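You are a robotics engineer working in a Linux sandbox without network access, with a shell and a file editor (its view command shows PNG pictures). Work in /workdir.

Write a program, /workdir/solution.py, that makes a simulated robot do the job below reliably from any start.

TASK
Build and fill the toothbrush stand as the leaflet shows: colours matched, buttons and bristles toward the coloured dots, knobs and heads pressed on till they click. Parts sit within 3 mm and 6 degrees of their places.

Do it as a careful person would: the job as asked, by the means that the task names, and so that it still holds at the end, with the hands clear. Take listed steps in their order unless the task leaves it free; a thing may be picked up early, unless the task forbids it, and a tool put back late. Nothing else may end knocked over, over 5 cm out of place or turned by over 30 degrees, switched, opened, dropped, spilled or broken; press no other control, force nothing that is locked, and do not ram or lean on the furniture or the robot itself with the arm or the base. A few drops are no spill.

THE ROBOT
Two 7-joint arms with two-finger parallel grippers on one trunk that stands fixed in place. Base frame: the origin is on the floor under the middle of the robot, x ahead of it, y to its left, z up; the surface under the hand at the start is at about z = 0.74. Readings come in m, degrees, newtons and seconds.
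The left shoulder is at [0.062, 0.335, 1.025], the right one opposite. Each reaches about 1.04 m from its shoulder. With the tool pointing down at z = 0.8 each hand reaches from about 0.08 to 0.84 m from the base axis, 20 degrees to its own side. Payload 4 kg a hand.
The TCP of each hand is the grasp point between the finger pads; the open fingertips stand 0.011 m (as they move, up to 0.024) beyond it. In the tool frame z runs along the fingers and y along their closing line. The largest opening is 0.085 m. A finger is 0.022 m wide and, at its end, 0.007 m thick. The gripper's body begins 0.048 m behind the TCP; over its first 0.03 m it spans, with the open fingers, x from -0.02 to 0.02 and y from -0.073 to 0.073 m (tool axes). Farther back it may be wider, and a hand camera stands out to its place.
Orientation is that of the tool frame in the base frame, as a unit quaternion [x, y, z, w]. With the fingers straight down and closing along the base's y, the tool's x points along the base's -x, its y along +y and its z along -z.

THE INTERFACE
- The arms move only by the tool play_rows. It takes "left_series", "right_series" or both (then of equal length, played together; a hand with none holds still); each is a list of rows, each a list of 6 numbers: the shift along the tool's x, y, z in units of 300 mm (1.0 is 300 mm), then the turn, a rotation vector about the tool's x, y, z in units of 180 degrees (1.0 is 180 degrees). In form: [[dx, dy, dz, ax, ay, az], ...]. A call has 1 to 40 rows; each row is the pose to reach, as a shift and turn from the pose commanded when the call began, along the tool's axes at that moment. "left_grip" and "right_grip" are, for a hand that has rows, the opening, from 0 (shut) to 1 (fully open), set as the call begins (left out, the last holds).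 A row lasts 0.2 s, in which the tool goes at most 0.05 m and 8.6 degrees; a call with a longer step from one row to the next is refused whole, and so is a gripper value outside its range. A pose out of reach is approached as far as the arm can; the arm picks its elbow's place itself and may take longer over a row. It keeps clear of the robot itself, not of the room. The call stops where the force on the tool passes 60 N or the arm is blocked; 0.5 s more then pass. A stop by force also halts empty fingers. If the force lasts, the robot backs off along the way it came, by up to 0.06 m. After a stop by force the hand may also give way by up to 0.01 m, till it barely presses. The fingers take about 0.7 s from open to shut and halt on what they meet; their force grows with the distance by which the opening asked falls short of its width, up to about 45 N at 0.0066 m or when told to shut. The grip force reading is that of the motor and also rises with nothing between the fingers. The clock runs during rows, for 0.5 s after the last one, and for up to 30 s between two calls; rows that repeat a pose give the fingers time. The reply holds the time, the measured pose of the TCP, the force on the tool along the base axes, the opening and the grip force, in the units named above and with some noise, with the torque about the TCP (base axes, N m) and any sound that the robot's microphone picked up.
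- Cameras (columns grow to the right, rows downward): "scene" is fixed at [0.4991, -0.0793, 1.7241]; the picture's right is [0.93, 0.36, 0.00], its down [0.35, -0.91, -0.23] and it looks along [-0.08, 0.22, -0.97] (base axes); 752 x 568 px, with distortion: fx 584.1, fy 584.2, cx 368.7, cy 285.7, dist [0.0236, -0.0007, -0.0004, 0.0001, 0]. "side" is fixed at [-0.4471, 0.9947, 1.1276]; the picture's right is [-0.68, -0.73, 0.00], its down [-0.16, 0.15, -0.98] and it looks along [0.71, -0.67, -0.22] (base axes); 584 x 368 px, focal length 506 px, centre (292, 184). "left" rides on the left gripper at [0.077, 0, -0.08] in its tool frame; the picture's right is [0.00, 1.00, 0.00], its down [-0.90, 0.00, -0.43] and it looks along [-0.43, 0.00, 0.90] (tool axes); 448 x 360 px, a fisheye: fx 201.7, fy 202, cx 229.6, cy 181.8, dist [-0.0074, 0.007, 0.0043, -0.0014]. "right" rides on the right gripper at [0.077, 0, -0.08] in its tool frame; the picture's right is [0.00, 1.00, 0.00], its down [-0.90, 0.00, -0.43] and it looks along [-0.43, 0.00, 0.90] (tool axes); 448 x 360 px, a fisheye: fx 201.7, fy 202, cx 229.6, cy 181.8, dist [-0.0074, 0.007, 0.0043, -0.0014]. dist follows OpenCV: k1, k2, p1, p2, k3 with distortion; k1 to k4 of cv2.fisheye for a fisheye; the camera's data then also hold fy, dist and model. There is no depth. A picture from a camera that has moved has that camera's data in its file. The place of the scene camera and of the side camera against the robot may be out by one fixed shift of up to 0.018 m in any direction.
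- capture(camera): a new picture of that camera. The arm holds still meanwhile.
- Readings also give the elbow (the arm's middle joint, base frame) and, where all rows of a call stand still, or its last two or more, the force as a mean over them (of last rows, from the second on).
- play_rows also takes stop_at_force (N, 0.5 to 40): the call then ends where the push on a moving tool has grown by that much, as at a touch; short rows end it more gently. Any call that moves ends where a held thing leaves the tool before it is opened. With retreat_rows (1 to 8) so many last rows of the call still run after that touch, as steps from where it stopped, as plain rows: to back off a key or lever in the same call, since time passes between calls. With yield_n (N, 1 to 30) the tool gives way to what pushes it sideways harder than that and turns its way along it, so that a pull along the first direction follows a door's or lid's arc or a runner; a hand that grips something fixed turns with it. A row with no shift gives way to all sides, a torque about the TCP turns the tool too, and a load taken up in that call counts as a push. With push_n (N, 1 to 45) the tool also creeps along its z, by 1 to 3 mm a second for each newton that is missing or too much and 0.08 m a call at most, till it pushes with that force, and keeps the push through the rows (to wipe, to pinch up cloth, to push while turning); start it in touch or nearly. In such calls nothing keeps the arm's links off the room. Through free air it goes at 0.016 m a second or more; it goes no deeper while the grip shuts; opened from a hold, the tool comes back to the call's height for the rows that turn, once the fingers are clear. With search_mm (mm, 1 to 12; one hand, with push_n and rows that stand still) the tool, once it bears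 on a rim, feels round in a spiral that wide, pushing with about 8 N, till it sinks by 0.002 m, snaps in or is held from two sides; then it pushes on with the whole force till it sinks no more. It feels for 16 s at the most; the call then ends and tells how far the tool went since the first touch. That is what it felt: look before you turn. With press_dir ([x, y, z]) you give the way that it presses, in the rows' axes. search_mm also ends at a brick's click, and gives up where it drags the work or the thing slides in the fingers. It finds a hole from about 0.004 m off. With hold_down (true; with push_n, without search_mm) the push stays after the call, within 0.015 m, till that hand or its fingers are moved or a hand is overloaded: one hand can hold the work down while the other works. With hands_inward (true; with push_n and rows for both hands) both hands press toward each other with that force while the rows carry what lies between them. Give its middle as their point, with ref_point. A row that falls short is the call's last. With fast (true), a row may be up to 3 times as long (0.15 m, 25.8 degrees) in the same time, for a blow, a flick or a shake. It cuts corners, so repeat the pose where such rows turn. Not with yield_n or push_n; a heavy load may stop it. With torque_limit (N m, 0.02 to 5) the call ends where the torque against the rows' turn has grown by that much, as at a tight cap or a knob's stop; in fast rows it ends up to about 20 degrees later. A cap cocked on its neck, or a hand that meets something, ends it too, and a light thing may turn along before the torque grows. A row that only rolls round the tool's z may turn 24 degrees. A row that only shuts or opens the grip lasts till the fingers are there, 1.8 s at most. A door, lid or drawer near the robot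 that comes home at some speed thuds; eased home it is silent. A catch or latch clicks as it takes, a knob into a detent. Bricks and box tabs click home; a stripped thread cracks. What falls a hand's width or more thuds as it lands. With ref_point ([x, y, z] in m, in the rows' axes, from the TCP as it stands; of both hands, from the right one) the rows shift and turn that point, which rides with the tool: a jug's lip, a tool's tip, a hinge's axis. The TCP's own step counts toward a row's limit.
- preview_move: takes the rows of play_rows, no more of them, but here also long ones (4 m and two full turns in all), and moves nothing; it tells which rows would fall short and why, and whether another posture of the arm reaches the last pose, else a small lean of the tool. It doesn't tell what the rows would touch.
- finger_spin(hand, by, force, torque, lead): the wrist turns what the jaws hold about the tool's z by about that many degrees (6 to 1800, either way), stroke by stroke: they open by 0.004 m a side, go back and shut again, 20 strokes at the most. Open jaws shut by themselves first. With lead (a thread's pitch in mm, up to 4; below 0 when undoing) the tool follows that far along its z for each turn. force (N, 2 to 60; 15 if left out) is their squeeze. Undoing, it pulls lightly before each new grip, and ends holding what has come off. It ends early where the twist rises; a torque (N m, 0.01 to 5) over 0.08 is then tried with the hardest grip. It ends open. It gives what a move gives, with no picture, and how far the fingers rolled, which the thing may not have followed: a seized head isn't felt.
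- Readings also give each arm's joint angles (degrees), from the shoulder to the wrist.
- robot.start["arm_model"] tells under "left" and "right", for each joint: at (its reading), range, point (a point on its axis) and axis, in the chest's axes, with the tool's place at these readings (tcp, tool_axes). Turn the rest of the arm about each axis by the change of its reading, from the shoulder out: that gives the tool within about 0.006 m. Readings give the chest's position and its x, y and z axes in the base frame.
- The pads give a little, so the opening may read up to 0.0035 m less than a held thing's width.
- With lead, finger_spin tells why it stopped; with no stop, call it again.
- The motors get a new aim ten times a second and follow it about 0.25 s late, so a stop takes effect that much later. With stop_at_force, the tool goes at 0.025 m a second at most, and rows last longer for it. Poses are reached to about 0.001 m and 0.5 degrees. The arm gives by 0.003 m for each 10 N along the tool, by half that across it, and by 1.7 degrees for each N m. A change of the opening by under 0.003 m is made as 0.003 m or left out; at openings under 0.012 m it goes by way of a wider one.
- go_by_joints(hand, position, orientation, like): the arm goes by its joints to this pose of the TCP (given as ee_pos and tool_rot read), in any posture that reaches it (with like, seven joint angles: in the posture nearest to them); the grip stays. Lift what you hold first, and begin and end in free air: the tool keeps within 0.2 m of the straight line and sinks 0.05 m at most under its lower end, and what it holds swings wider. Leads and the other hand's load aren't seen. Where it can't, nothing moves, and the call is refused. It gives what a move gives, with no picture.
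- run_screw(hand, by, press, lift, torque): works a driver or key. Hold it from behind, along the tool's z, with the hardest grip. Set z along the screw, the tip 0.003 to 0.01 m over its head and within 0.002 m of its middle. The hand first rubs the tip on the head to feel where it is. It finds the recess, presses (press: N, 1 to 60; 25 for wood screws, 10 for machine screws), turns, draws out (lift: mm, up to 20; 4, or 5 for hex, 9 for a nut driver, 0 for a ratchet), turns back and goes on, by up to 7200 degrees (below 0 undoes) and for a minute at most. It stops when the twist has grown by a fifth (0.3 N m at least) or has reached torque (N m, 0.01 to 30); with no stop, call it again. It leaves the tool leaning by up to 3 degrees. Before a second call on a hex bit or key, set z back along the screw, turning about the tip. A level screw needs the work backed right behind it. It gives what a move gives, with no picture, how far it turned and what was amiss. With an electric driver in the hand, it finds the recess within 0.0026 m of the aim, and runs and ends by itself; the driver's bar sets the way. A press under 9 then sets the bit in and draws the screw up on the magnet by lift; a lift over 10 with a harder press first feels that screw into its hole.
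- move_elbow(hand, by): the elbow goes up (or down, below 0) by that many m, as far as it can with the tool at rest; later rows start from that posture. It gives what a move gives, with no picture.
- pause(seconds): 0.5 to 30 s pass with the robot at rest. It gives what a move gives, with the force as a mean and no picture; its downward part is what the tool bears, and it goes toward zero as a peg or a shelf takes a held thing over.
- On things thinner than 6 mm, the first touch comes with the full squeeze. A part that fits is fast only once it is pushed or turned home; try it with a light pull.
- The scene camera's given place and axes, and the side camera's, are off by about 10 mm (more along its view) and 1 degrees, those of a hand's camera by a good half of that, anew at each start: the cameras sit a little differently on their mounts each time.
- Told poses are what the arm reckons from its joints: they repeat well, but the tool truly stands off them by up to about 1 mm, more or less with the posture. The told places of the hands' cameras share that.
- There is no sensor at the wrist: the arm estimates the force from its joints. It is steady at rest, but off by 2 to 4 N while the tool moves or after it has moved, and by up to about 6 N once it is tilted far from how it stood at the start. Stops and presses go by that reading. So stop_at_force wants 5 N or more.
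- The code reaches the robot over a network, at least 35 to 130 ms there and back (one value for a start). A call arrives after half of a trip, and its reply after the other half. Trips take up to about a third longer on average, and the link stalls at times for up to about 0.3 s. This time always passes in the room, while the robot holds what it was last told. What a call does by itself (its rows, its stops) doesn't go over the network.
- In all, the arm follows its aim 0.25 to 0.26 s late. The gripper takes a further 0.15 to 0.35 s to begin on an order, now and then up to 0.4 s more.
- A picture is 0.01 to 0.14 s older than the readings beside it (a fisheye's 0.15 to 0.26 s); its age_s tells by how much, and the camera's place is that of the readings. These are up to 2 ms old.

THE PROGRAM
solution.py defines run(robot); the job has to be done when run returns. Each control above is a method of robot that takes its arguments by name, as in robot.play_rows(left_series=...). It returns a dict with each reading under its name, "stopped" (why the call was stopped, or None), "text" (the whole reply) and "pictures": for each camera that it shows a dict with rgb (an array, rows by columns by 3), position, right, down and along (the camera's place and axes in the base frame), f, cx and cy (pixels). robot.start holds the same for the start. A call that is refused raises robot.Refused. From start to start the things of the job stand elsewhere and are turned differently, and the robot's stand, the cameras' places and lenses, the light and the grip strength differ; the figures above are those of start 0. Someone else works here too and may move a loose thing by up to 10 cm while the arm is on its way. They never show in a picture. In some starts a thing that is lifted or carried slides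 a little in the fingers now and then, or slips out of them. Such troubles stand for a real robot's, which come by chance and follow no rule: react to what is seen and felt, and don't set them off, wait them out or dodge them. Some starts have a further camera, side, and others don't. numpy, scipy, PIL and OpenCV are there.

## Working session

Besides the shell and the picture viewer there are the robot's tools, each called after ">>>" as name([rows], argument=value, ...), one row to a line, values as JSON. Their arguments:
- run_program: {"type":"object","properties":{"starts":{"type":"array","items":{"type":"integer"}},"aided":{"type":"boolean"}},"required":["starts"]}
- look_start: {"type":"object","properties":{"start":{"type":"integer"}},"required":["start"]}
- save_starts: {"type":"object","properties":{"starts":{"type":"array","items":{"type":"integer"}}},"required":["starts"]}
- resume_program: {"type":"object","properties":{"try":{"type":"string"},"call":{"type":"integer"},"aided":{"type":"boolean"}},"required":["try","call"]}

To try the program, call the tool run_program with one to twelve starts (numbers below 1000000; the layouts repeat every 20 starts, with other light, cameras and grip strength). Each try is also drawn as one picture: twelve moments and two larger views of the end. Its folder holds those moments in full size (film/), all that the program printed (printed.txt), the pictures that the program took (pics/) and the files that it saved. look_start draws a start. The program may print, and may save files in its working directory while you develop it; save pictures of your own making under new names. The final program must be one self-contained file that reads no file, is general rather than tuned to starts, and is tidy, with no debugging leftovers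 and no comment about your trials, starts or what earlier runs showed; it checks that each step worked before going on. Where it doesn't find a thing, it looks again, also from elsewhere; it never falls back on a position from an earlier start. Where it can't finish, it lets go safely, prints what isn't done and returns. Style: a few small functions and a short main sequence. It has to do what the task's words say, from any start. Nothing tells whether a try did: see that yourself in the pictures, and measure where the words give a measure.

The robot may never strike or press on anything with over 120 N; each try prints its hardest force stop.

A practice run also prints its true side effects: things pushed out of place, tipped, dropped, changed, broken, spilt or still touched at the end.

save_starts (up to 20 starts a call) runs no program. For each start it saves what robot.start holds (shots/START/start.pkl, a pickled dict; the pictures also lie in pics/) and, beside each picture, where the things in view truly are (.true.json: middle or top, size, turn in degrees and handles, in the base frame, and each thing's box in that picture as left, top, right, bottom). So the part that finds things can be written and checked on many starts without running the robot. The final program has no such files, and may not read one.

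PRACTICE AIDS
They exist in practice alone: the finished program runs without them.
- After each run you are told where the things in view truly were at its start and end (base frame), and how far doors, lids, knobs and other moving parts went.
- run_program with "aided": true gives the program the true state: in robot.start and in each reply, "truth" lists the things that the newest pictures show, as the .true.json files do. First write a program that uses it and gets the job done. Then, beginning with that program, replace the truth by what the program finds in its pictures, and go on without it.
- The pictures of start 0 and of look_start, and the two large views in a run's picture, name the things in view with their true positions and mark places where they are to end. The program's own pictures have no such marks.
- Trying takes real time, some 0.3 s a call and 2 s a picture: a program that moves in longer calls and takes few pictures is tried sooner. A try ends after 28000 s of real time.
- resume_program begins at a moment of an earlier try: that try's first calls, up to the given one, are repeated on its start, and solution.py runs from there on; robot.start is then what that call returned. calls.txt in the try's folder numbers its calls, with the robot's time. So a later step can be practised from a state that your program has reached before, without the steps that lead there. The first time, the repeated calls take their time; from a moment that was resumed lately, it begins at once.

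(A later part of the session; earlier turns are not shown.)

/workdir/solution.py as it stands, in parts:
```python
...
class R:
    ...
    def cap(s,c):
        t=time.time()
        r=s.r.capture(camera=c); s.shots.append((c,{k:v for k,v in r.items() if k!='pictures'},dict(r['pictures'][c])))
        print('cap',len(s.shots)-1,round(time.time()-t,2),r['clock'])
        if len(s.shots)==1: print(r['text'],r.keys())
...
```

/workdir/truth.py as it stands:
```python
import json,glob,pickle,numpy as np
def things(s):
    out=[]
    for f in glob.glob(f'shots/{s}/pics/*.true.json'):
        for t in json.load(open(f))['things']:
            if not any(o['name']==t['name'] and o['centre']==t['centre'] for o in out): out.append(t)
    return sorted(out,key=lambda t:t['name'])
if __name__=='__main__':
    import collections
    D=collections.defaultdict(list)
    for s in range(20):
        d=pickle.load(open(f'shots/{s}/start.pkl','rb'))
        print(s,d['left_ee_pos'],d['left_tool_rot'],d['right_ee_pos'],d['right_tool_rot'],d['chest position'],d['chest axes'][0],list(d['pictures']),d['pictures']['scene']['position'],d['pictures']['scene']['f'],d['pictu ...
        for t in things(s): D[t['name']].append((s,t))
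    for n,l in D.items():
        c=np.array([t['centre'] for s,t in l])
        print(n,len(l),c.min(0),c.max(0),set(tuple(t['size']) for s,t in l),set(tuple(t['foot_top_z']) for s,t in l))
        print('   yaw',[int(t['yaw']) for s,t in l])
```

```bash
cd /workdir; head -c 600 runs/003_start0/printed.txt; ls runs/003_start0 runs/003_start0/*; sed -i "s/round(time.time()-t,2),r\['clock'\])/round(time.time()-t,2))/; s/{k:v for k,v in r.items() if k!='pictures'}/dict(s.last)/; /print(robot.start.get/d" solution.py
```

```text
/workdir/runs/003_start0 ['.link', 'solution.py', 'printed.txt', 'pics'] True ['Refused', '__class__', '__copy__', '__deepcopy__', '__delattr__', '__dict__', '__dir__', '__doc__', '__eq__', '__firstlineno__', '__format__', '__ge__', '__getattr__', '__getattribute__', '__getstate__', '__gt__', '__hash__', '__init__', '__init_subclass__', '__le__', '__lt__', '__module__', '__ne__', '__new__', '__reduce__', '__reduce_ex__', '__repr__', '__setattr__', '__sizeof__', '__static_attributes__', '__str__', '__subclasshook__', '__weakref__', '_answer', '_n', 'start']
[{'name': 'square post', 'centre': [0runs/003_start0/calls.txt
runs/003_start0/film.png
runs/003_start0/printed.txt
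runs/003_start0/solution.py

runs/003_start0:
calls.txt
film
film.png
pics
printed.txt
solution.py

runs/003_start0/film:
00_0s.png
01_0s.png
02_0s.png
03_0s.png
04_0s.png
05_0s.png
06_3s.png
07_3s.png
08_3s.png
09_3s.png
10_3s.png
11_3s.png

runs/003_start0/pics:
000_left.json
000_left.png
000_right.json
000_right.png
000_scene.json
000_scene.png
000_side.json
000_side.png
003_right.json
003_right.png
```

>>> run_program(starts=[0])

```text
start 0: the program ran to its end; ended at 53 s after 58 calls; force stops 0; side effects: none; picture: runs/004_start0/film.png
truly, at the start (base frame, m): square post middle [0.405, -0.059, 0.796], turned -90.0 degrees; square post middle [0.405, -0.121, 0.796], turned -90.0 degrees; brush rail middle [0.301, 0.118, 0.745], turned -85.0 degrees; blue drip cup middle [0.549, 0.169, 0.751], turned 57.0 degrees; blue toothbrush handle middle [0.5, 0.413, 0.824], turned -78.0 degrees; green drip cup middle [0.572, 0.322, 0.751], turned -92.0 degrees; green toothbrush handle middle [0.5, 0.529, 0.824], turned -115.0 degrees; red drip cup middle [0.274, 0.52, 0.751], turned -83.0 degrees; red toothbrush handle middle [0.5, 0.355, 0.824], turned -60.0 degrees; purple drip cup middle [0.354, 0.447, 0.751], turned 120.0 degrees; purple toothbrush handle middle [0.5, 0.471, 0.824], turned -98.0 degrees; rinsing beaker middle [0.289, 0.356, 0.776], turned 15.0 degrees; mint toothpaste middle [0.564, 0.04, 0.795], turned -20.0 degrees; sand timer middle [0.289, -0.158, 0.78], turned 139.0 degrees; post knob middle [0.567, -0.126, 0.75], turned -75.0 degrees; post knob middle [0.293, -0.093, 0.75], turned 110.0 degrees
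truly, at the end (base frame, m): square post middle [0.405, -0.059, 0.796], turned -90.0 degrees; square post middle [0.405, -0.121, 0.796], turned -90.0 degrees; brush rail middle [0.301, 0.118, 0.745], turned -85.0 degrees; blue drip cup middle [0.549, 0.169, 0.751], turned 57.0 degrees; blue toothbrush handle middle [0.5, 0.413, 0.824], turned -78.0 degrees; green drip cup middle [0.572, 0.322, 0.751], turned -92.0 degrees; green toothbrush handle middle [0.5, 0.529, 0.824], turned -115.0 degrees; red drip cup middle [0.274, 0.52, 0.751], turned -83.0 degrees; red toothbrush handle middle [0.5, 0.355, 0.824], turned -60.0 degrees; purple drip cup middle [0.354, 0.447, 0.751], turned 120.0 degrees; purple toothbrush handle middle [0.5, 0.471, 0.824], turned -98.0 degrees; rinsing beaker middle [0.289, 0.356, 0.776], turned 15.0 degrees; mint toothpaste middle [0.564, 0.04, 0.795], turned -20.0 degrees; sand timer middle [0.289, -0.158, 0.78], turned 139.0 degrees; post knob middle [0.567, -0.126, 0.75], turned -75.0 degrees; post knob middle [0.293, -0.093, 0.75], turned 110.0 degrees
6.8, 63.8] [0.4, -0.4, -0.4]
cap 12 0.43
go right [ 0.44 -0.13  0.88] err mm [ 0.7 -0.1  0.1] [ 0.25 -0.05 -0.26] None [] 0.83 24.3 [63.5, 29.8, 12.2, 143.6, 124.3, 41.0, 3.0] [0.1, 0.1, -0.2]
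cap 13 0.66
go right [ 0.44 -0.13  0.97] err mm [-0.3  0.6  1.2] [ 0.   -0.23  0.  ] None [] 1.84 28.2 [18.3, 21.1, -13.1, 95.5, 5.4, 63.9, 147.1] [1.0, -2.2, -2.0]
cap 14 0.49
go right [ 0.3  -0.1   0.86] err mm [-0.4 -0.6 -0.7] [-0.23  0.23  0.34] None [] 0.78 29.9 [31.0, 21.1, -16.0, 122.6, 9.3, 37.7, 127.1] [1.1, -1.9, 0.0]
cap 15 0.63
go right [0.32  0.118 0.86 ] err mm [ 1.2 -0.5  0.3] [ 0.11 -0.23 -0.23] None [] 0.96 32.0 [51.8, 39.5, -13.0, 86.9, 10.3, 54.6, 111.9] [2.3, -1.3, 1.8]
cap 16 0.45
go right [ 0.45 -0.3   1.05] err mm [ 0.7  1.1 -0.6] [ 0.   -0.11 -0.11] None [] 1.58 35.8 [-1.8, 12.3, -7.7, 92.1, 1.7, 75.7, 173.7] [-0.4, 0.0, -1.0]
cap 17 0.65
cap 18 0.73
go left [0.5  0.44 0.95] err mm [-0.6  0.4 -0.3] [0.   0.11 0.  ] None [] 0.57 37.2 [23.9, 34.2, 60.8, 94.8, -31.4, 70.1, -136.2] [-0.7, 1.5, 1.9]
cap 19 0.41
go left [0.5   0.385 0.93 ] err mm [ 0.3  0.  -0.2] [0.23 0.   0.  ] None [] 0.44 38.2 [31.5, 34.6, 60.7, 98.6, -32.5, 66.4, -141.6] [0.7, 2.4, 1.1]
cap 20 0.38
go left [0.42 0.44 0.95] err mm [ 0.1 -0.4  0.5] [-0.55 -0.13  0.17] None [] 1.11 40.8 [20.5, 1.5, 58.1, 144.5, -88.2, 24.4, -62.7] [-2.6, 2.8, 1.9]
cap 21 0.44
go left [0.44 0.44 0.9 ] err mm [-18.1   0.1  47. ] [-0.35  9.5   0.22] None [] 0.55 42.0 [8.6, 2.6, 46.0, 144.8, -92.7, 24.9, -58.4] [-1.8, 3.1, 1.1]
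cap 22 0.57
go left [0.44 0.44 1.  ] err mm [-0.3 -0.8  1. ] [ 0.23 -0.23 -0.11] None [] 1.32 45.0 [18.1, 16.8, 44.7, 99.7, -12.6, 68.3, -150.0] [0.0, 0.4, -0.4]
cap 23 0.41
go left [0.354 0.447 0.86 ] err mm [-0.1 -0.2 -0.3] [ 0.   -0.11 -0.11] None [] 0.76 46.8 [9.8, 21.1, 40.5, 127.0, -21.9, 38.7, -133.7] [2.1, 1.7, 0.3]
cap 24 0.39
go left [0.354 0.447 0.8  ] err mm [-0.6  0.5 -0.1] [ 0.11  0.   -0.11] None [] 0.45 47.9 [1.7, 29.6, 31.6, 130.5, -33.5, 27.7, -123.1] [0.1, 3.0, 1.0]
cap 25 0.54
go left [0.354 0.447 0.9  ] err mm [1.3 0.1 0.6] [-0.11 -0.11 -0.11] None [] 0.56 49.1 [15.2, 16.0, 45.9, 123.3, -16.1, 46.5, -139.2] [-1.2, 1.6, -0.3]
cap 26 0.43
go left [0.289 0.356 0.87 ] err mm [-0.8  0.5 -0.4] [-0.11  0.11 -0.23] None [] 0.66 50.5 [32.3, 9.0, 44.8, 140.0, -11.3, 34.3, -158.3] [0.8, 2.1, 0.5]
cap 27 0.46
go left [0.45 0.4  1.05] err mm [ 0.7  0.2 -0.3] [-0.11  0.23  0.34] None [] 1.2 52.5 [25.6, 15.3, 47.2, 92.4, -11.5, 77.6, -157.3] [-2.5, 2.3, -1.5]
cap 28 0.66
```

```bash
cd /workdir; grep -v cap runs/004_start0/printed.txt | tail -30 | cut -c1-200; cat > mont.py <<'E'
import cv2,numpy as np,sys,pickle
def mont(ims,out,cols=2,s=2,labels=None):
    o=[]
    for i,im in enumerate(ims):
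        im=cv2.resize(im,None,fx=s,fy=s,interpolation=cv2.INTER_CUBIC)
        if labels: cv2.putText(im,str(labels[i]),(5,22),0,.7,(0,255,255),2)
        o.append(im)
    h=max(i.shape[0] for i in o); w=max(i.shape[1] for i in o)
    o=[cv2.copyMakeBorder(i,0,h-i.shape[0],0,w-i.shape[1],0) for i in o]
    while len(o)%cols: o.append(o[0]*0)
    cv2.imwrite(out,np.vstack([np.hstack(o[i:i+cols]) for i in range(0,len(o),cols)]))
if __name__=='__main__':
    S=pickle.load(open(sys.argv[1],'rb')); ids=[int(a) for a in sys.argv[3:]]
    mont([S[i][2]['rgb'][...,::-1] for i in ids],sys.argv[2],labels=ids)
E
python3 mont.py runs/004_start0/shots.pkl v/a.png 0 1 2 3;python3 mont.py runs/004_start0/shots.pkl v/b.png 6 9 11 13; python3 mont.py runs/004_start0/shots.pkl v/c.png 19 20 22 25
```

```text
chest axes: [[1.0, 0.0, 0.0], [0.0, 1.0, 0.0001], [0.0, -0.0001, 1.0]]
go right [0.46 0.14 1.  ] err mm [-0.3  0.3  0. ] [-0.11 -0.11  0.  ] None [] 0.68 3.1 [48.5, 46.2, -3.0, 45.2, 2.3, 88.7, 129.3] [0.1, -2.0, -1.2]
taken dict_keys(['stopped', 'text', 'taken', 'pictures'])
go right [0.47 0.14 0.88] err mm [0.2 0.1 0.6] [ 0.   -0.23 -0.11] None [] 0.54 4.5 [47.8, 50.8, -2.4, 58.0, 2.1, 71.2, 129.9] [0.4, -0.7, -1.5]
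go right [0.47 0.14 0.8 ] err mm [ 0.3  0.1 -0.7] [ 0.34  0.23 -0.11] None [] 0.52 5.8 [47.9, 55.9, -1.6, 63.1, 1.2, 60.9, 130.6] [0.1, -1.0, -0.1]
go right [0.49 0.22 0.8 ] err mm [-1.  -0.1 -0.4] [-0.11  0.    0.  ] None [] 0.58 7.2 [51.6, 68.4, -1.6, 34.6, 1.6, 77.0, 127.5] [-1.2, 0.6, 0.4]
go right [0.49 0.06 0.8 ] err mm [ 0.8 -0.4  1.2] [0.   0.   0.11] None [] 0.71 8.8 [40.9, 50.6, -2.2, 74.8, 2.1, 54.7, 136.6] [0.4, 0.9, -1.3]
go right [0.46 0.1  0.96] err mm [-0.2  0.5 -0.1] [-0.11  0.    0.23] None [] 0.68 10.4 [45.9, 42.0, -2.4, 60.6, 1.8, 77.5, 132.1] [0.1, 0.0, -0.6]
go right [0.6  0.05 0.96] err mm [-0.4  0.2  0.1] [-0.1  -0.05 -0.05] None [] 0.91 12.6 [73.8, 39.6, 35.9, 95.6, 43.7, 22.1, 91.5] [-1.1, 0.2, -1.1]
go right [0.6  0.14 1.02] err mm [ 0.6 -0.6 -0.8] [-0.26  0.1  -0.25] None [] 0.5 13.8 [70.2, 41.6, 24.7, 73.9, 36.4, 42.1, 102.1] [0.0, -1.8, -1.5]
go right [0.45 0.   0.96] err mm [-0.1  0.9  0.4] [ 0.34 -0.46  0.11] None [] 0.88 15.9 [39.7, 30.9, -0.7, 80.7, 0.4, 67.8, 139.6] [-0.4, -0.5, -1.5]
go right [ 0.42 -0.09  0.89] err mm [-0.4 -1.1 -1.3] [0.   0.46 0.11] None [] 0.51 17.2 [33.6, 27.2, 0.6, 102.5, -0.8, 50.7, 147.5] [0.3, -0.9, 0.6]
go right [ 0.5  -0.09  0.91] err mm [ 1.  -0.4  0.4] [0.11 0.34 0.11] None [] 0.5 18.5 [28.3, 33.2, 0.1, 86.7, -0.3, 60.3, 152.1] [1.2, -0.3, -0.8]
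go right [ 0.51 -0.17  0.89] err mm [-1.3  0.7  0.8] [ 0.34 -0.34 -0.34] None [] 0.52 19.7 [20.3, 31.4, 1.4, 94.4, -1.1, 53.8, 161.2] [2.1, -0.3, -0.1]
go right [ 0.4  -0.17  0.95] err mm [ 0.1  0.  -0.6] [-0.59  0.12  0.27] None [] 1.21 22.5 [74.8, 4.4, 28.3, 140.9, 77.9, 26.8, 63.8] [0.4, -0.4, -0.4]
go right [ 0.44 -0.13  0.88] err mm [ 0.7 -0.1  0.1] [ 0.25 -0.05 -0.26] None [] 0.83 24.3 [63.5, 29.8, 12.2, 143.6, 124.3, 41.0, 3.0] [0.1, 0.1, -0.2]
go right [ 0.44 -0.13  0.97] err mm [-0.3  0.6  1.2] [ 0.   -0.23  0.  ] None [] 1.84 28.2 [18.3, 21.1, -13.1, 95.5, 5.4, 63.9, 147.1] [1.0, -2.2, -2.0]
go right [ 0.3  -0.1   0.86] err mm [-0.4 -0.6 -0.7] [-0.23  0.23  0.34] None [] 0.78 29.9 [31.0, 21.1, -16.0, 122.6, 9.3, 37.7, 127.1] [1.1, -1.9, 0.0]
go right [0.32  0.118 0.86 ] err mm [ 1.2 -0.5  0.3] [ 0.11 -0.23 -0.23] None [] 0.96 32.0 [51.8, 39.5, -13.0, 86.9, 10.3, 54.6, 111.9] [2.3, -1.3, 1.8]
go right [ 0.45 -0.3   1.05] err mm [ 0.7  1.1 -0.6] [ 0.   -0.11 -0.11] None [] 1.58 35.8 [-1.8, 12.3, -7.7, 92.1, 1.7, 75.7, 173.7] [-0.4, 0.0, -1.0]
go left [0.5  0.44 0.95] err mm [-0.6  0.4 -0.3] [0.   0.11 0.  ] None [] 0.57 37.2 [23.9, 34.2, 60.8, 94.8, -31.4, 70.1, -136.2] [-0.7, 1.5, 1.9]
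go left [0.5   0.385 0.93 ] err mm [ 0.3  0.  -0.2] [0.23 0.   0.  ] None [] 0.44 38.2 [31.5, 34.6, 60.7, 98.6, -32.5, 66.4, -141.6] [0.7, 2.4, 1.1]
go left [0.42 0.44 0.95] err mm [ 0.1 -0.4  0.5] [-0.55 -0.13  0.17] None [] 1.11 40.8 [20.5, 1.5, 58.1, 144.5, -88.2, 24.4, -62.7] [-2.6, 2.8, 1.9]
go left [0.44 0.44 0.9 ] err mm [-18.1   0.1  47. ] [-0.35  9.5   0.22] None [] 0.55 42.0 [8.6, 2.6, 46.0, 144.8, -92.7, 24.9, -58.4] [-1.8, 3.1, 1.1]
go left [0.44 0.44 1.  ] err mm [-0.3 -0.8  1. ] [ 0.23 -0.23 -0.11] None [] 1.32 45.0 [18.1, 16.8, 44.7, 99.7, -12.6, 68.3, -150.0] [0.0, 0.4, -0.4]
go left [0.354 0.447 0.86 ] err mm [-0.1 -0.2 -0.3] [ 0.   -0.11 -0.11] None [] 0.76 46.8 [9.8, 21.1, 40.5, 127.0, -21.9, 38.7, -133.7] [2.1, 1.7, 0.3]
go left [0.354 0.447 0.8  ] err mm [-0.6  0.5 -0.1] [ 0.11  0.   -0.11] None [] 0.45 47.9 [1.7, 29.6, 31.6, 130.5, -33.5, 27.7, -123.1] [0.1, 3.0, 1.0]
go left [0.354 0.447 0.9  ] err mm [1.3 0.1 0.6] [-0.11 -0.11 -0.11] None [] 0.56 49.1 [15.2, 16.0, 45.9, 123.3, -16.1, 46.5, -139.2] [-1.2, 1.6, -0.3]
go left [0.289 0.356 0.87 ] err mm [-0.8  0.5 -0.4] [-0.11  0.11 -0.23] None [] 0.66 50.5 [32.3, 9.0, 44.8, 140.0, -11.3, 34.3, -158.3] [0.8, 2.1, 0.5]
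go left [0.45 0.4  1.05] err mm [ 0.7  0.2 -0.3] [-0.11  0.23  0.34] None [] 1.2 52.5 [25.6, 15.3, 47.2, 92.4, -11.5, 77.6, -157.3] [-2.5, 2.3, -1.5]
```

View /workdir/v/a.png

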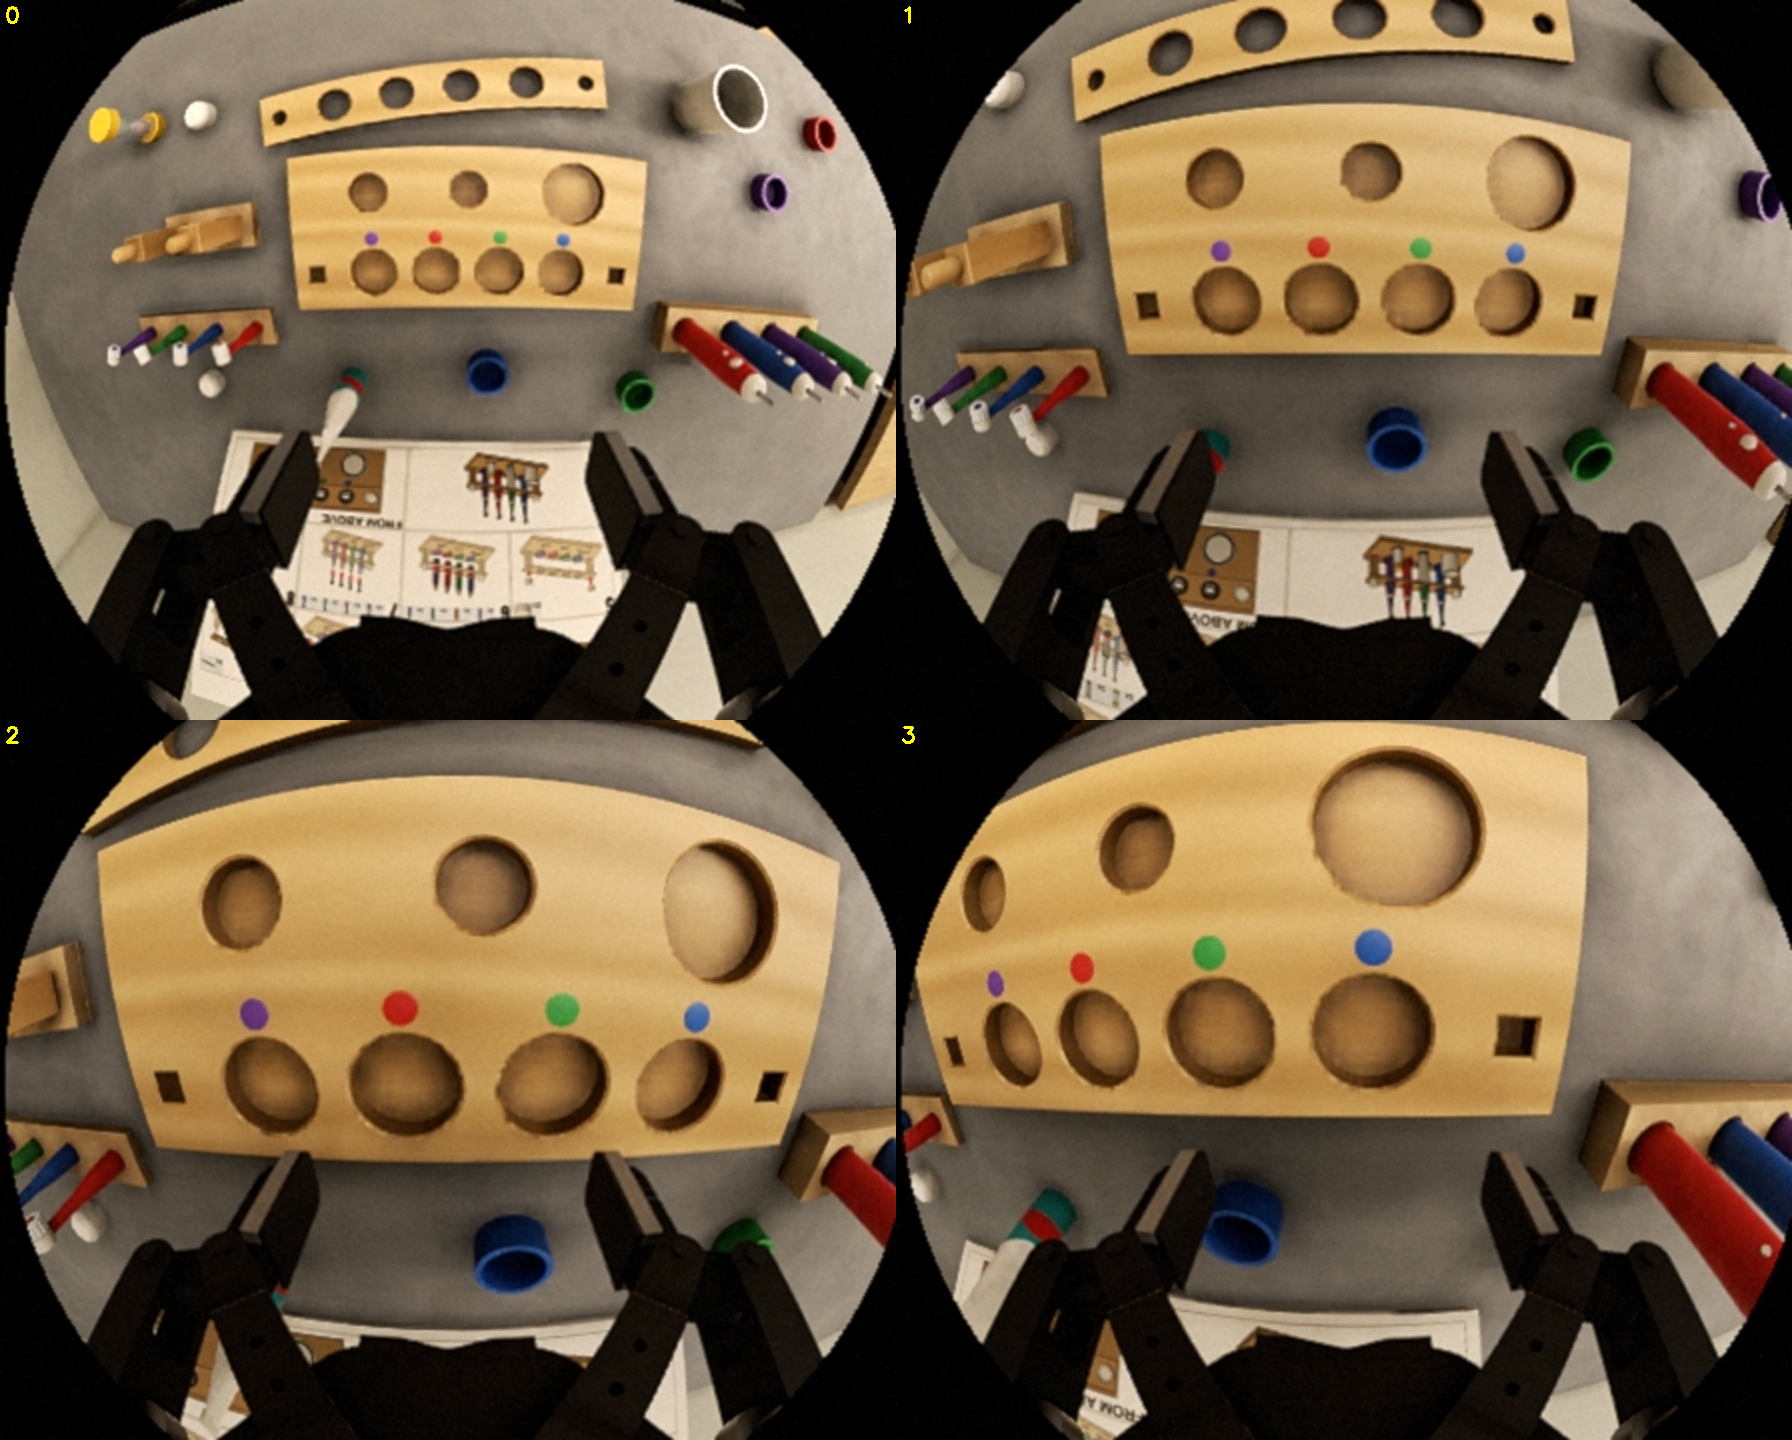

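View /workdir/v/b.png

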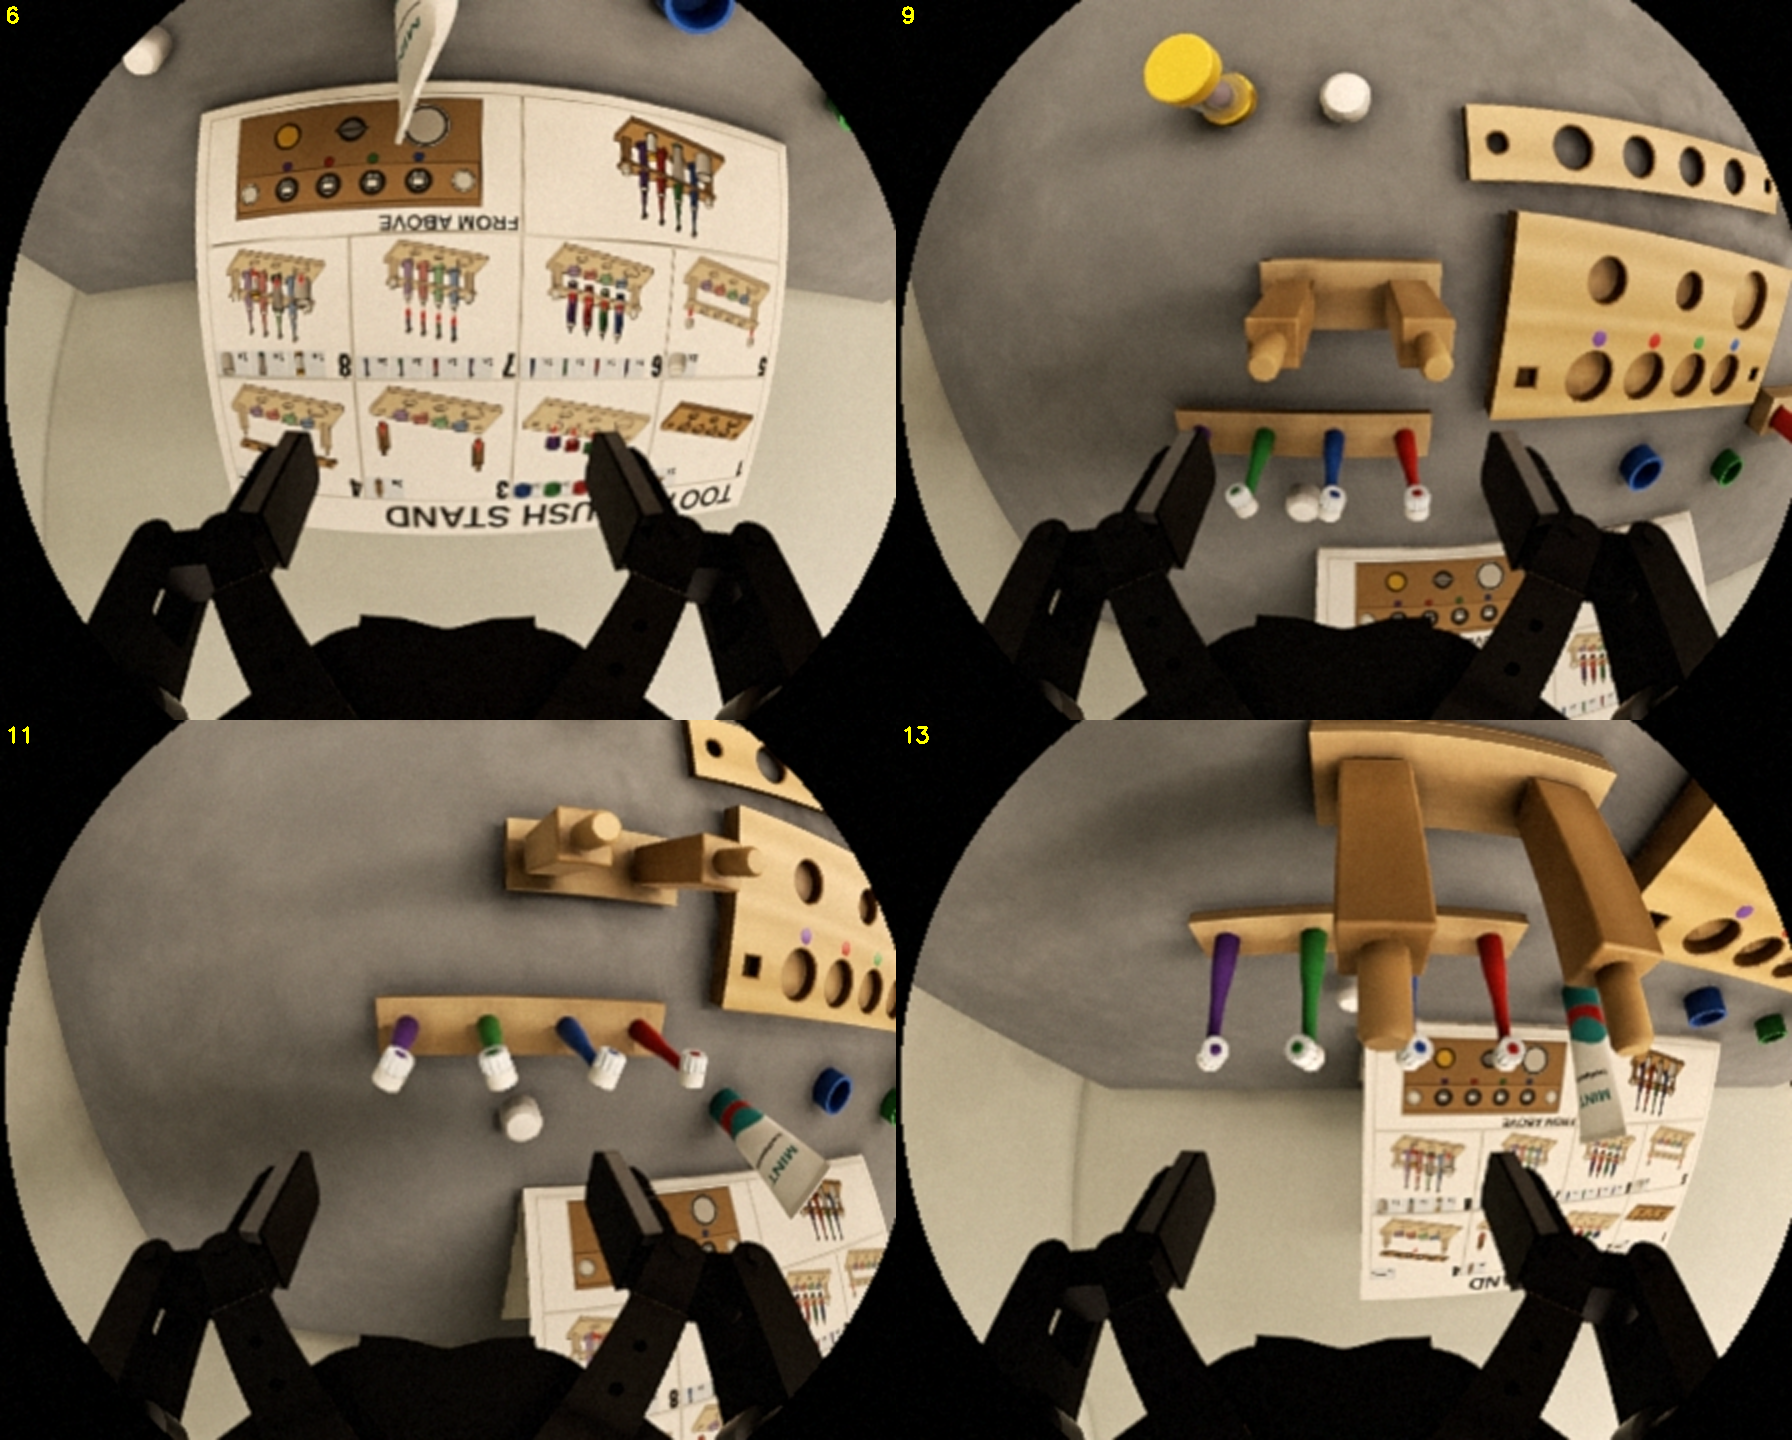

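View /workdir/v/c.png

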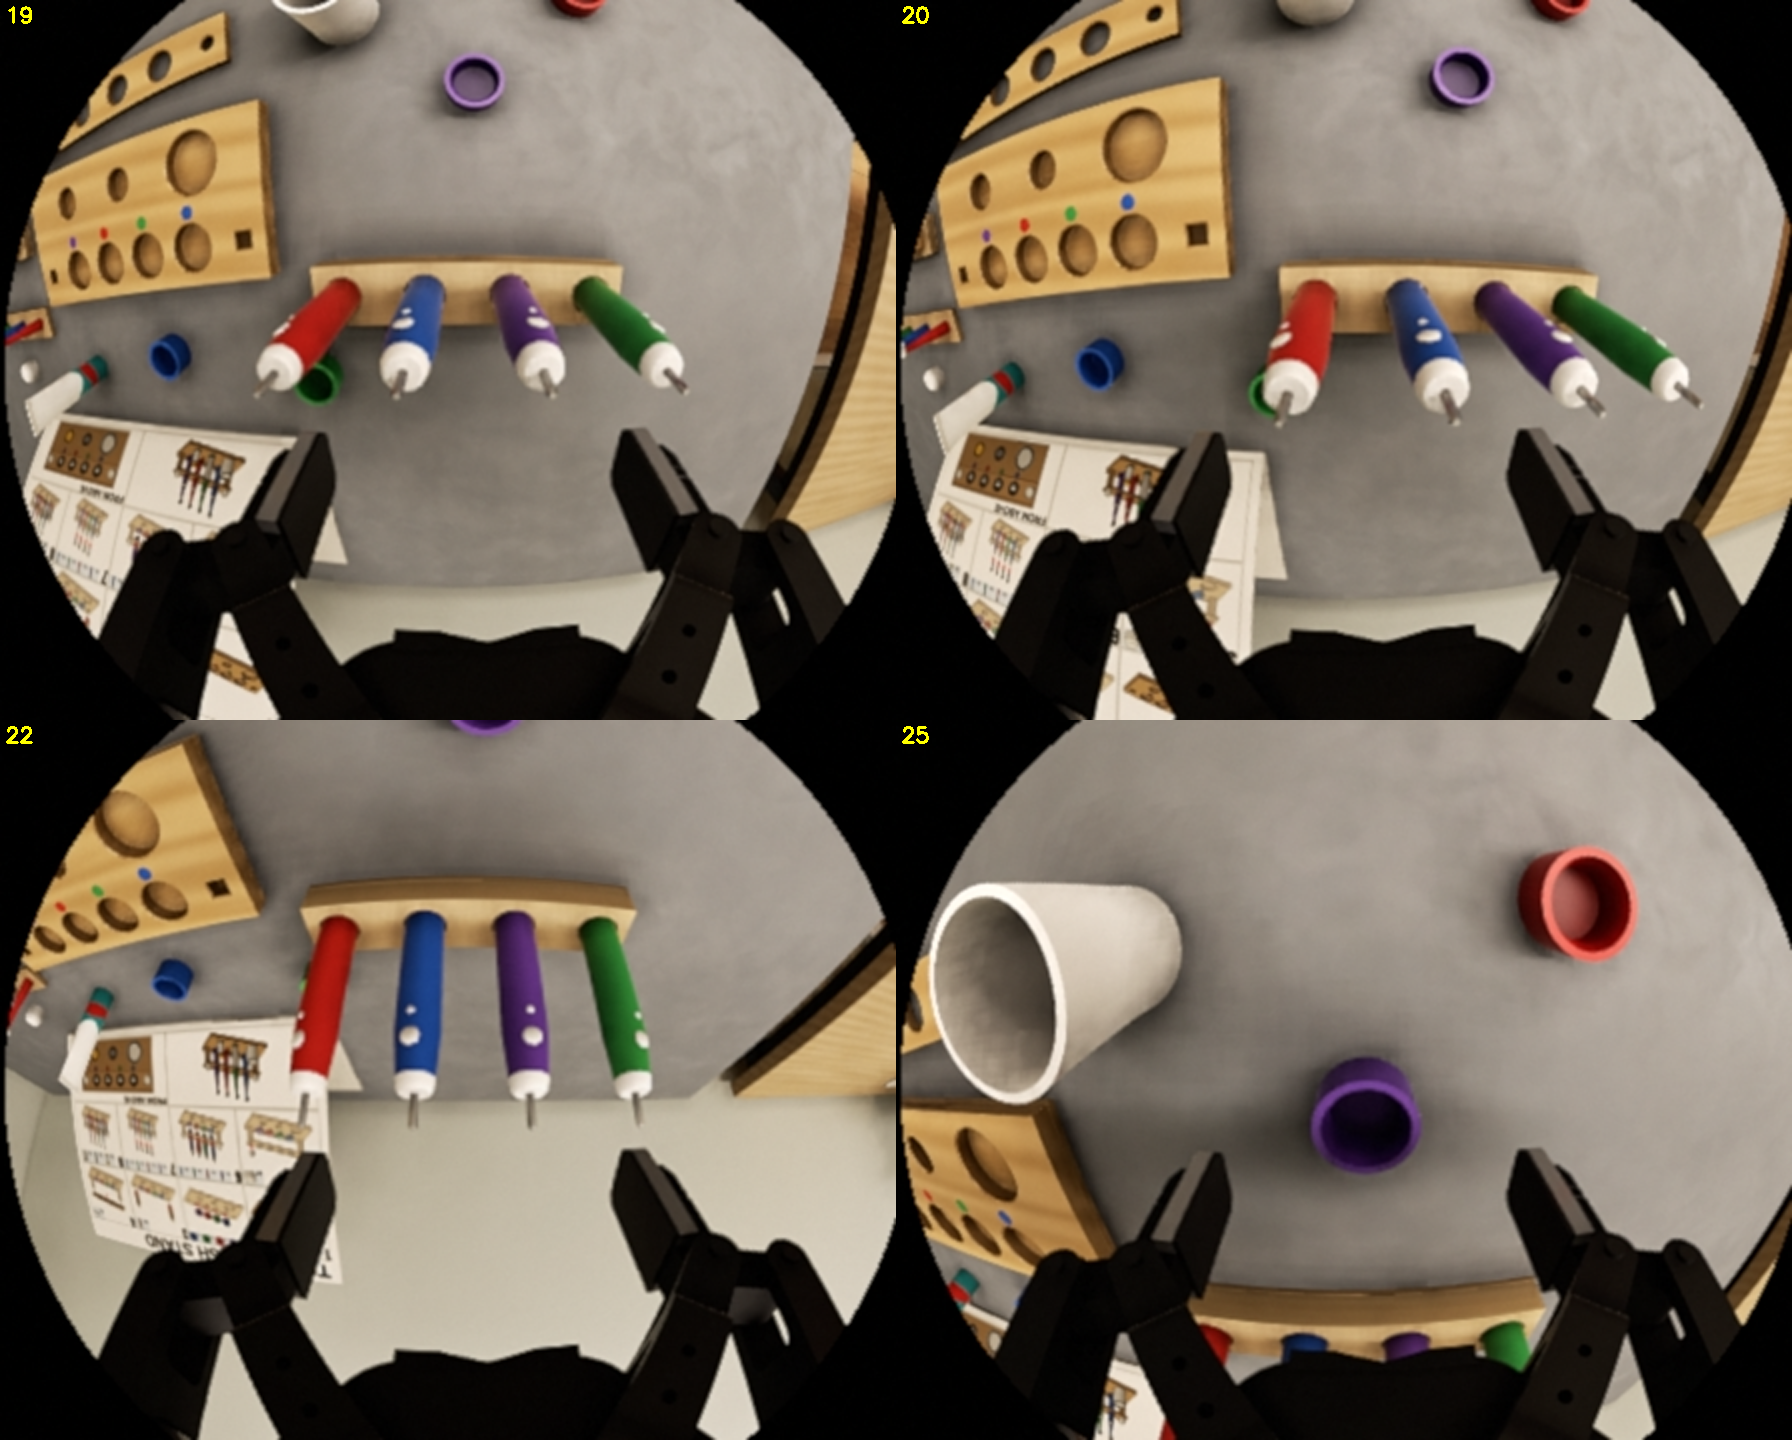

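```bash
cd /workdir; cat > devlib.py <<'E'
import numpy as np, pickle, os, time
from scipy.spatial.transform import Rotation as Rot
DOWN=np.diag([-1.,1,-1])
def ori(yaw=0,pitch=0,roll=0):
    return Rot.from_euler('z',yaw,degrees=True).as_matrix()@Rot.from_euler('y',-pitch,degrees=True).as_matrix()@Rot.from_euler('x',roll,degrees=True).as_matrix()@DOWN
class R:
    def __init__(s,robot): s.r=robot; s.last=robot.start; s.shots=[]
    def pose(s,h): return np.array(s.last[h+'_ee_pos']),Rot.from_quat(s.last[h+'_tool_rot']).as_matrix()
    def go(s,h,p,M,step=.04,hold=0,grip=None,**kw):
        p0,M0=s.pose(h); d=M0.T@(np.array(p)-p0); w=Rot.from_matrix(M0.T@M).as_rotvec(degrees=True)
        n=int(max(1,np.ceil(np.linalg.norm(d)/step),np.ceil(np.linalg.norm(w)/8)))
        rows=[list(d*(i+1)/n/.3)+list(w*(i+1)/n/180) for i in range(n)]
        rows+=rows[-1:]*hold
        if grip is not None: kw[h+'_grip']=grip
        s.last=s.r.play_rows(**{h+'_series':rows},**kw)
        p1,M1=s.pose(h)
        print('go',h,np.round(p,4),'err mm',np.round((p1-p)*1e3,1),np.round(Rot.from_matrix(M1@M.T).as_rotvec(degrees=True),2),s.last['stopped'],s.last['clock'],s.last[h+'_joint angles'],s.last[h+'_wrist_force'],s.last[h+'_width'],s.last[h+'_grasp_force'])
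    def pause(s,h,t=.5):
        p0,M0=s.pose(h)
        s.last=s.r.pause(seconds=t)
        p1,M1=s.pose(h)
        print('   pause moved',np.round((p1-p0)*1e3,1),np.round(Rot.from_matrix(M1@M0.T).as_rotvec(degrees=True),2),s.last[h+'_wrist_force'])
    def cap(s,c):
        r=s.r.capture(camera=c); s.shots.append((c,dict(s.last),dict(r['pictures'][c])))
        print('cap',len(s.shots)-1)
    def save(s): pickle.dump(s.shots,open('shots.pkl','wb'))
E
cat > solution.py <<'E'
import sys; sys.path.insert(0,'/workdir')
from devlib import *
def run(robot):
    r=R(robot)
    r.go('left',[.45,.5,1.05],ori())
    h='right'
    for p,y,pt in [([.46,.14,.90],0,0),([.47,.14,.81],0,0),([.46,.12,.86],0,25),([.42,.1,.9],0,-15),([.44,.17,.84],45,0),([.43,.14,.84],90,0),([.41,.14,.84],135,0),([.42,.1,.86],180,0),([.43,.12,.9],90,20),([.46,.1,.96],0,0),
       ([.68,.03,.90],0,45),([.69,.15,.90],0,45),([.70,.03,.97],0,55),([.6,.05,.96],0,0),([.564,.04,.89],0,0),([.564,.04,.89],70,0),([.564,.06,.9],70,30),([.564,.04,.92],160,0),([.52,.0,.92],250,0),([.54,.02,.9],250,20),([.52,-.1,.95],250,0),
       ([.50,-.10,.88],180,0),([.50,-.13,.86],180,0),([.50,-.2,.86],90,0),([.50,-.2,.87],90,30),([.5,-.15,.9],0,0),([.5,-.125,.85],0,0),([.45,-.15,.95],0,0),([.289,-.158,.86],0,0),([.293,-.093,.86],0,0),([.45,-.3,1.05],0,0)]:
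        r.go(h,p,ori(y,pt)); r.pause(h); r.cap(h)
    r.save()
E
```

```text
(no output)
```

>>> run_program(starts=[0])

```text
start 0: the program ran to its end; ended at 82 s after 94 calls; force stops 0; side effects: none; picture: runs/005_start0/film.png
truly, at the start (base frame, m): square post middle [0.405, -0.059, 0.796], turned -90.0 degrees; square post middle [0.405, -0.121, 0.796], turned -90.0 degrees; brush rail middle [0.301, 0.118, 0.745], turned -85.0 degrees; blue drip cup middle [0.549, 0.169, 0.751], turned 57.0 degrees; blue toothbrush handle middle [0.5, 0.413, 0.824], turned -78.0 degrees; green drip cup middle [0.572, 0.322, 0.751], turned -92.0 degrees; green toothbrush handle middle [0.5, 0.529, 0.824], turned -115.0 degrees; red drip cup middle [0.274, 0.52, 0.751], turned -83.0 degrees; red toothbrush handle middle [0.5, 0.355, 0.824], turned -60.0 degrees; purple drip cup middle [0.354, 0.447, 0.751], turned 120.0 degrees; purple toothbrush handle middle [0.5, 0.471, 0.824], turned -98.0 degrees; rinsing beaker middle [0.289, 0.356, 0.776], turned 15.0 degrees; mint toothpaste middle [0.564, 0.04, 0.795], turned -20.0 degrees; sand timer middle [0.289, -0.158, 0.78], turned 139.0 degrees; post knob middle [0.567, -0.126, 0.75], turned -75.0 degrees; post knob middle [0.293, -0.093, 0.75], turned 110.0 degrees
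truly, at the end (base frame, m): square post middle [0.405, -0.059, 0.796], turned -90.0 degrees; square post middle [0.405, -0.121, 0.796], turned -90.0 degrees; brush rail middle [0.301, 0.118, 0.745], turned -85.0 degrees; blue drip cup middle [0.549, 0.169, 0.751], turned 57.0 degrees; blue toothbrush handle middle [0.5, 0.413, 0.824], turned -78.0 degrees; green drip cup middle [0.572, 0.322, 0.751], turned -92.0 degrees; green toothbrush handle middle [0.5, 0.529, 0.824], turned -115.0 degrees; red drip cup middle [0.274, 0.52, 0.751], turned -83.0 degrees; red toothbrush handle middle [0.5, 0.355, 0.824], turned -60.0 degrees; purple drip cup middle [0.354, 0.447, 0.751], turned 120.0 degrees; purple toothbrush handle middle [0.5, 0.471, 0.824], turned -98.0 degrees; rinsing beaker middle [0.289, 0.356, 0.776], turned 15.0 degrees; mint toothpaste middle [0.564, 0.04, 0.795], turned -20.0 degrees; sand timer middle [0.289, -0.158, 0.78], turned 139.0 degrees; post knob middle [0.567, -0.126, 0.75], turned -75.0 degrees; post knob middle [0.293, -0.093, 0.75], turned 110.0 degrees
-1.0, 0.2] 0.0853 0.1
   pause moved [0. 0. 0.] [0. 0. 0.] [0.8, -0.9, 0.2]
cap 20
go right [ 0.5  -0.1   0.88] err mm [ 63.3 158.4  21.2] [  26.59   18.75 -101.44] None 57.7 [-3.8, 86.3, -110.1, 84.1, 92.1, 82.3, 175.3] [0.8, -1.0, 0.2] 0.0853 0.1
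   pause moved [0. 0. 0.] [0. 0. 0.] [0.9, -1.1, 0.1]
cap 21
go right [ 0.5  -0.13  0.86] err mm [ 63.3 188.4  41.2] [  26.59   18.75 -101.44] None 59.6 [-3.8, 86.3, -110.1, 84.1, 92.1, 82.3, 175.3] [0.7, -1.1, 0.1] 0.0853 0.1
   pause moved [0. 0. 0.] [0. 0. 0.] [0.8, -1.0, 0.1]
cap 22
go right [ 0.5  -0.2   0.86] err mm [ 61.4 252.5  41. ] [ 27.55  -5.08 -13.53] None 61.5 [-3.9, 87.1, -111.6, 85.1, 93.2, 84.2, 175.0] [1.3, -1.7, -0.5] 0.0853 0.0
   pause moved [0. 0. 0.] [-0.16  0.02 -0.01] [1.2, -1.8, -0.5]
cap 23
go right [ 0.5  -0.2   0.87] err mm [ 60.9 247.2  29.6] [ -2.29  -1.44 -14.09] None 63.4 [-4.3, 88.1, -112.9, 85.9, 94.1, 85.4, 175.0] [-1.0, -0.2, -2.0] 0.0853 0.1
   pause moved [ 0.2  0.1 -0.5] [ 0.01  0.04 -0.16] [-1.2, -0.2, -1.8]
cap 24
go right [ 0.5  -0.15  0.9 ] err mm [ 0.2 -0.6  1.1] [0.11 0.11 0.23] None 67.3 [-16.4, 72.2, -99.3, 91.6, 71.6, 98.2, 102.1] [1.6, -1.3, -1.2] 0.0853 0.1
   pause moved [ 0.1  0.5 -0.1] [-0.    0.11  0.11] [1.6, -1.2, -1.1]
cap 25
go right [ 0.5   -0.125  0.85 ] err mm [ 0.5 -0.5 -0.3] [-0.46  0.   -0.23] None 69.4 [-12.9, 76.3, -94.9, 92.9, 76.0, 94.5, 98.7] [0.0, -0.3, 0.9] 0.0853 0.1
   pause moved [-0.1 -0.1  0.1] [ 0.11 -0.   -0.  ] [-0.2, -0.3, 1.1]
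cap 26
go right [ 0.45 -0.15  0.95] err mm [ 0.4 -0.7  0.3] [ 0.34 -0.34 -0.11] None 71.7 [-18.0, 65.4, -103.0, 96.6, 64.0, 98.6, 96.4] [1.2, -1.9, 0.5] 0.0853 0.1
   pause moved [-0.4  0.9 -0.6] [-0.11  0.34  0.  ] [1.4, -1.8, 0.1]
cap 27
go right [ 0.289 -0.158  0.86 ] err mm [ 0.2 -2.1 -0.2] [ 0.11 -0.23  0.34] None 74.6 [-15.2, 65.1, -100.6, 129.7, 64.4, 81.9, 65.4] [0.0, -0.6, -1.1] 0.0853 0.0
   pause moved [0.4 0.2 0.1] [-0.    0.11  0.  ] [-0.1, -0.5, -1.2]
cap 28
go right [ 0.293 -0.093  0.86 ] err mm [-0.6  1.2  0. ] [-0.46 -0.11 -0.11] None 76.7 [-3.5, 64.8, -95.5, 121.2, 65.4, 82.0, 62.8] [1.3, -1.3, 1.5] 0.0853 0.1
   pause moved [ 0.1 -0.1 -0.2] [ 0.23  0.23 -0.  ] [1.0, -1.9, 1.1]
cap 29
go right [ 0.45 -0.3   1.05] err mm [-37.7  65.4 -41.4] [0.46 0.34 1.26] stopped in row 9 (right hand): the arm was blocked; the commanded pose is now the measured one 80.8 [-34.0, 57.1, -109.5, 100.7, 53.1, 99.6, 105.4] [2.9, -0.8, -1.3] 0.0853 0.1
   pause moved [0. 0. 0.] [0. 0. 0.] [2.8, -0.9, -1.3]
cap 30
```

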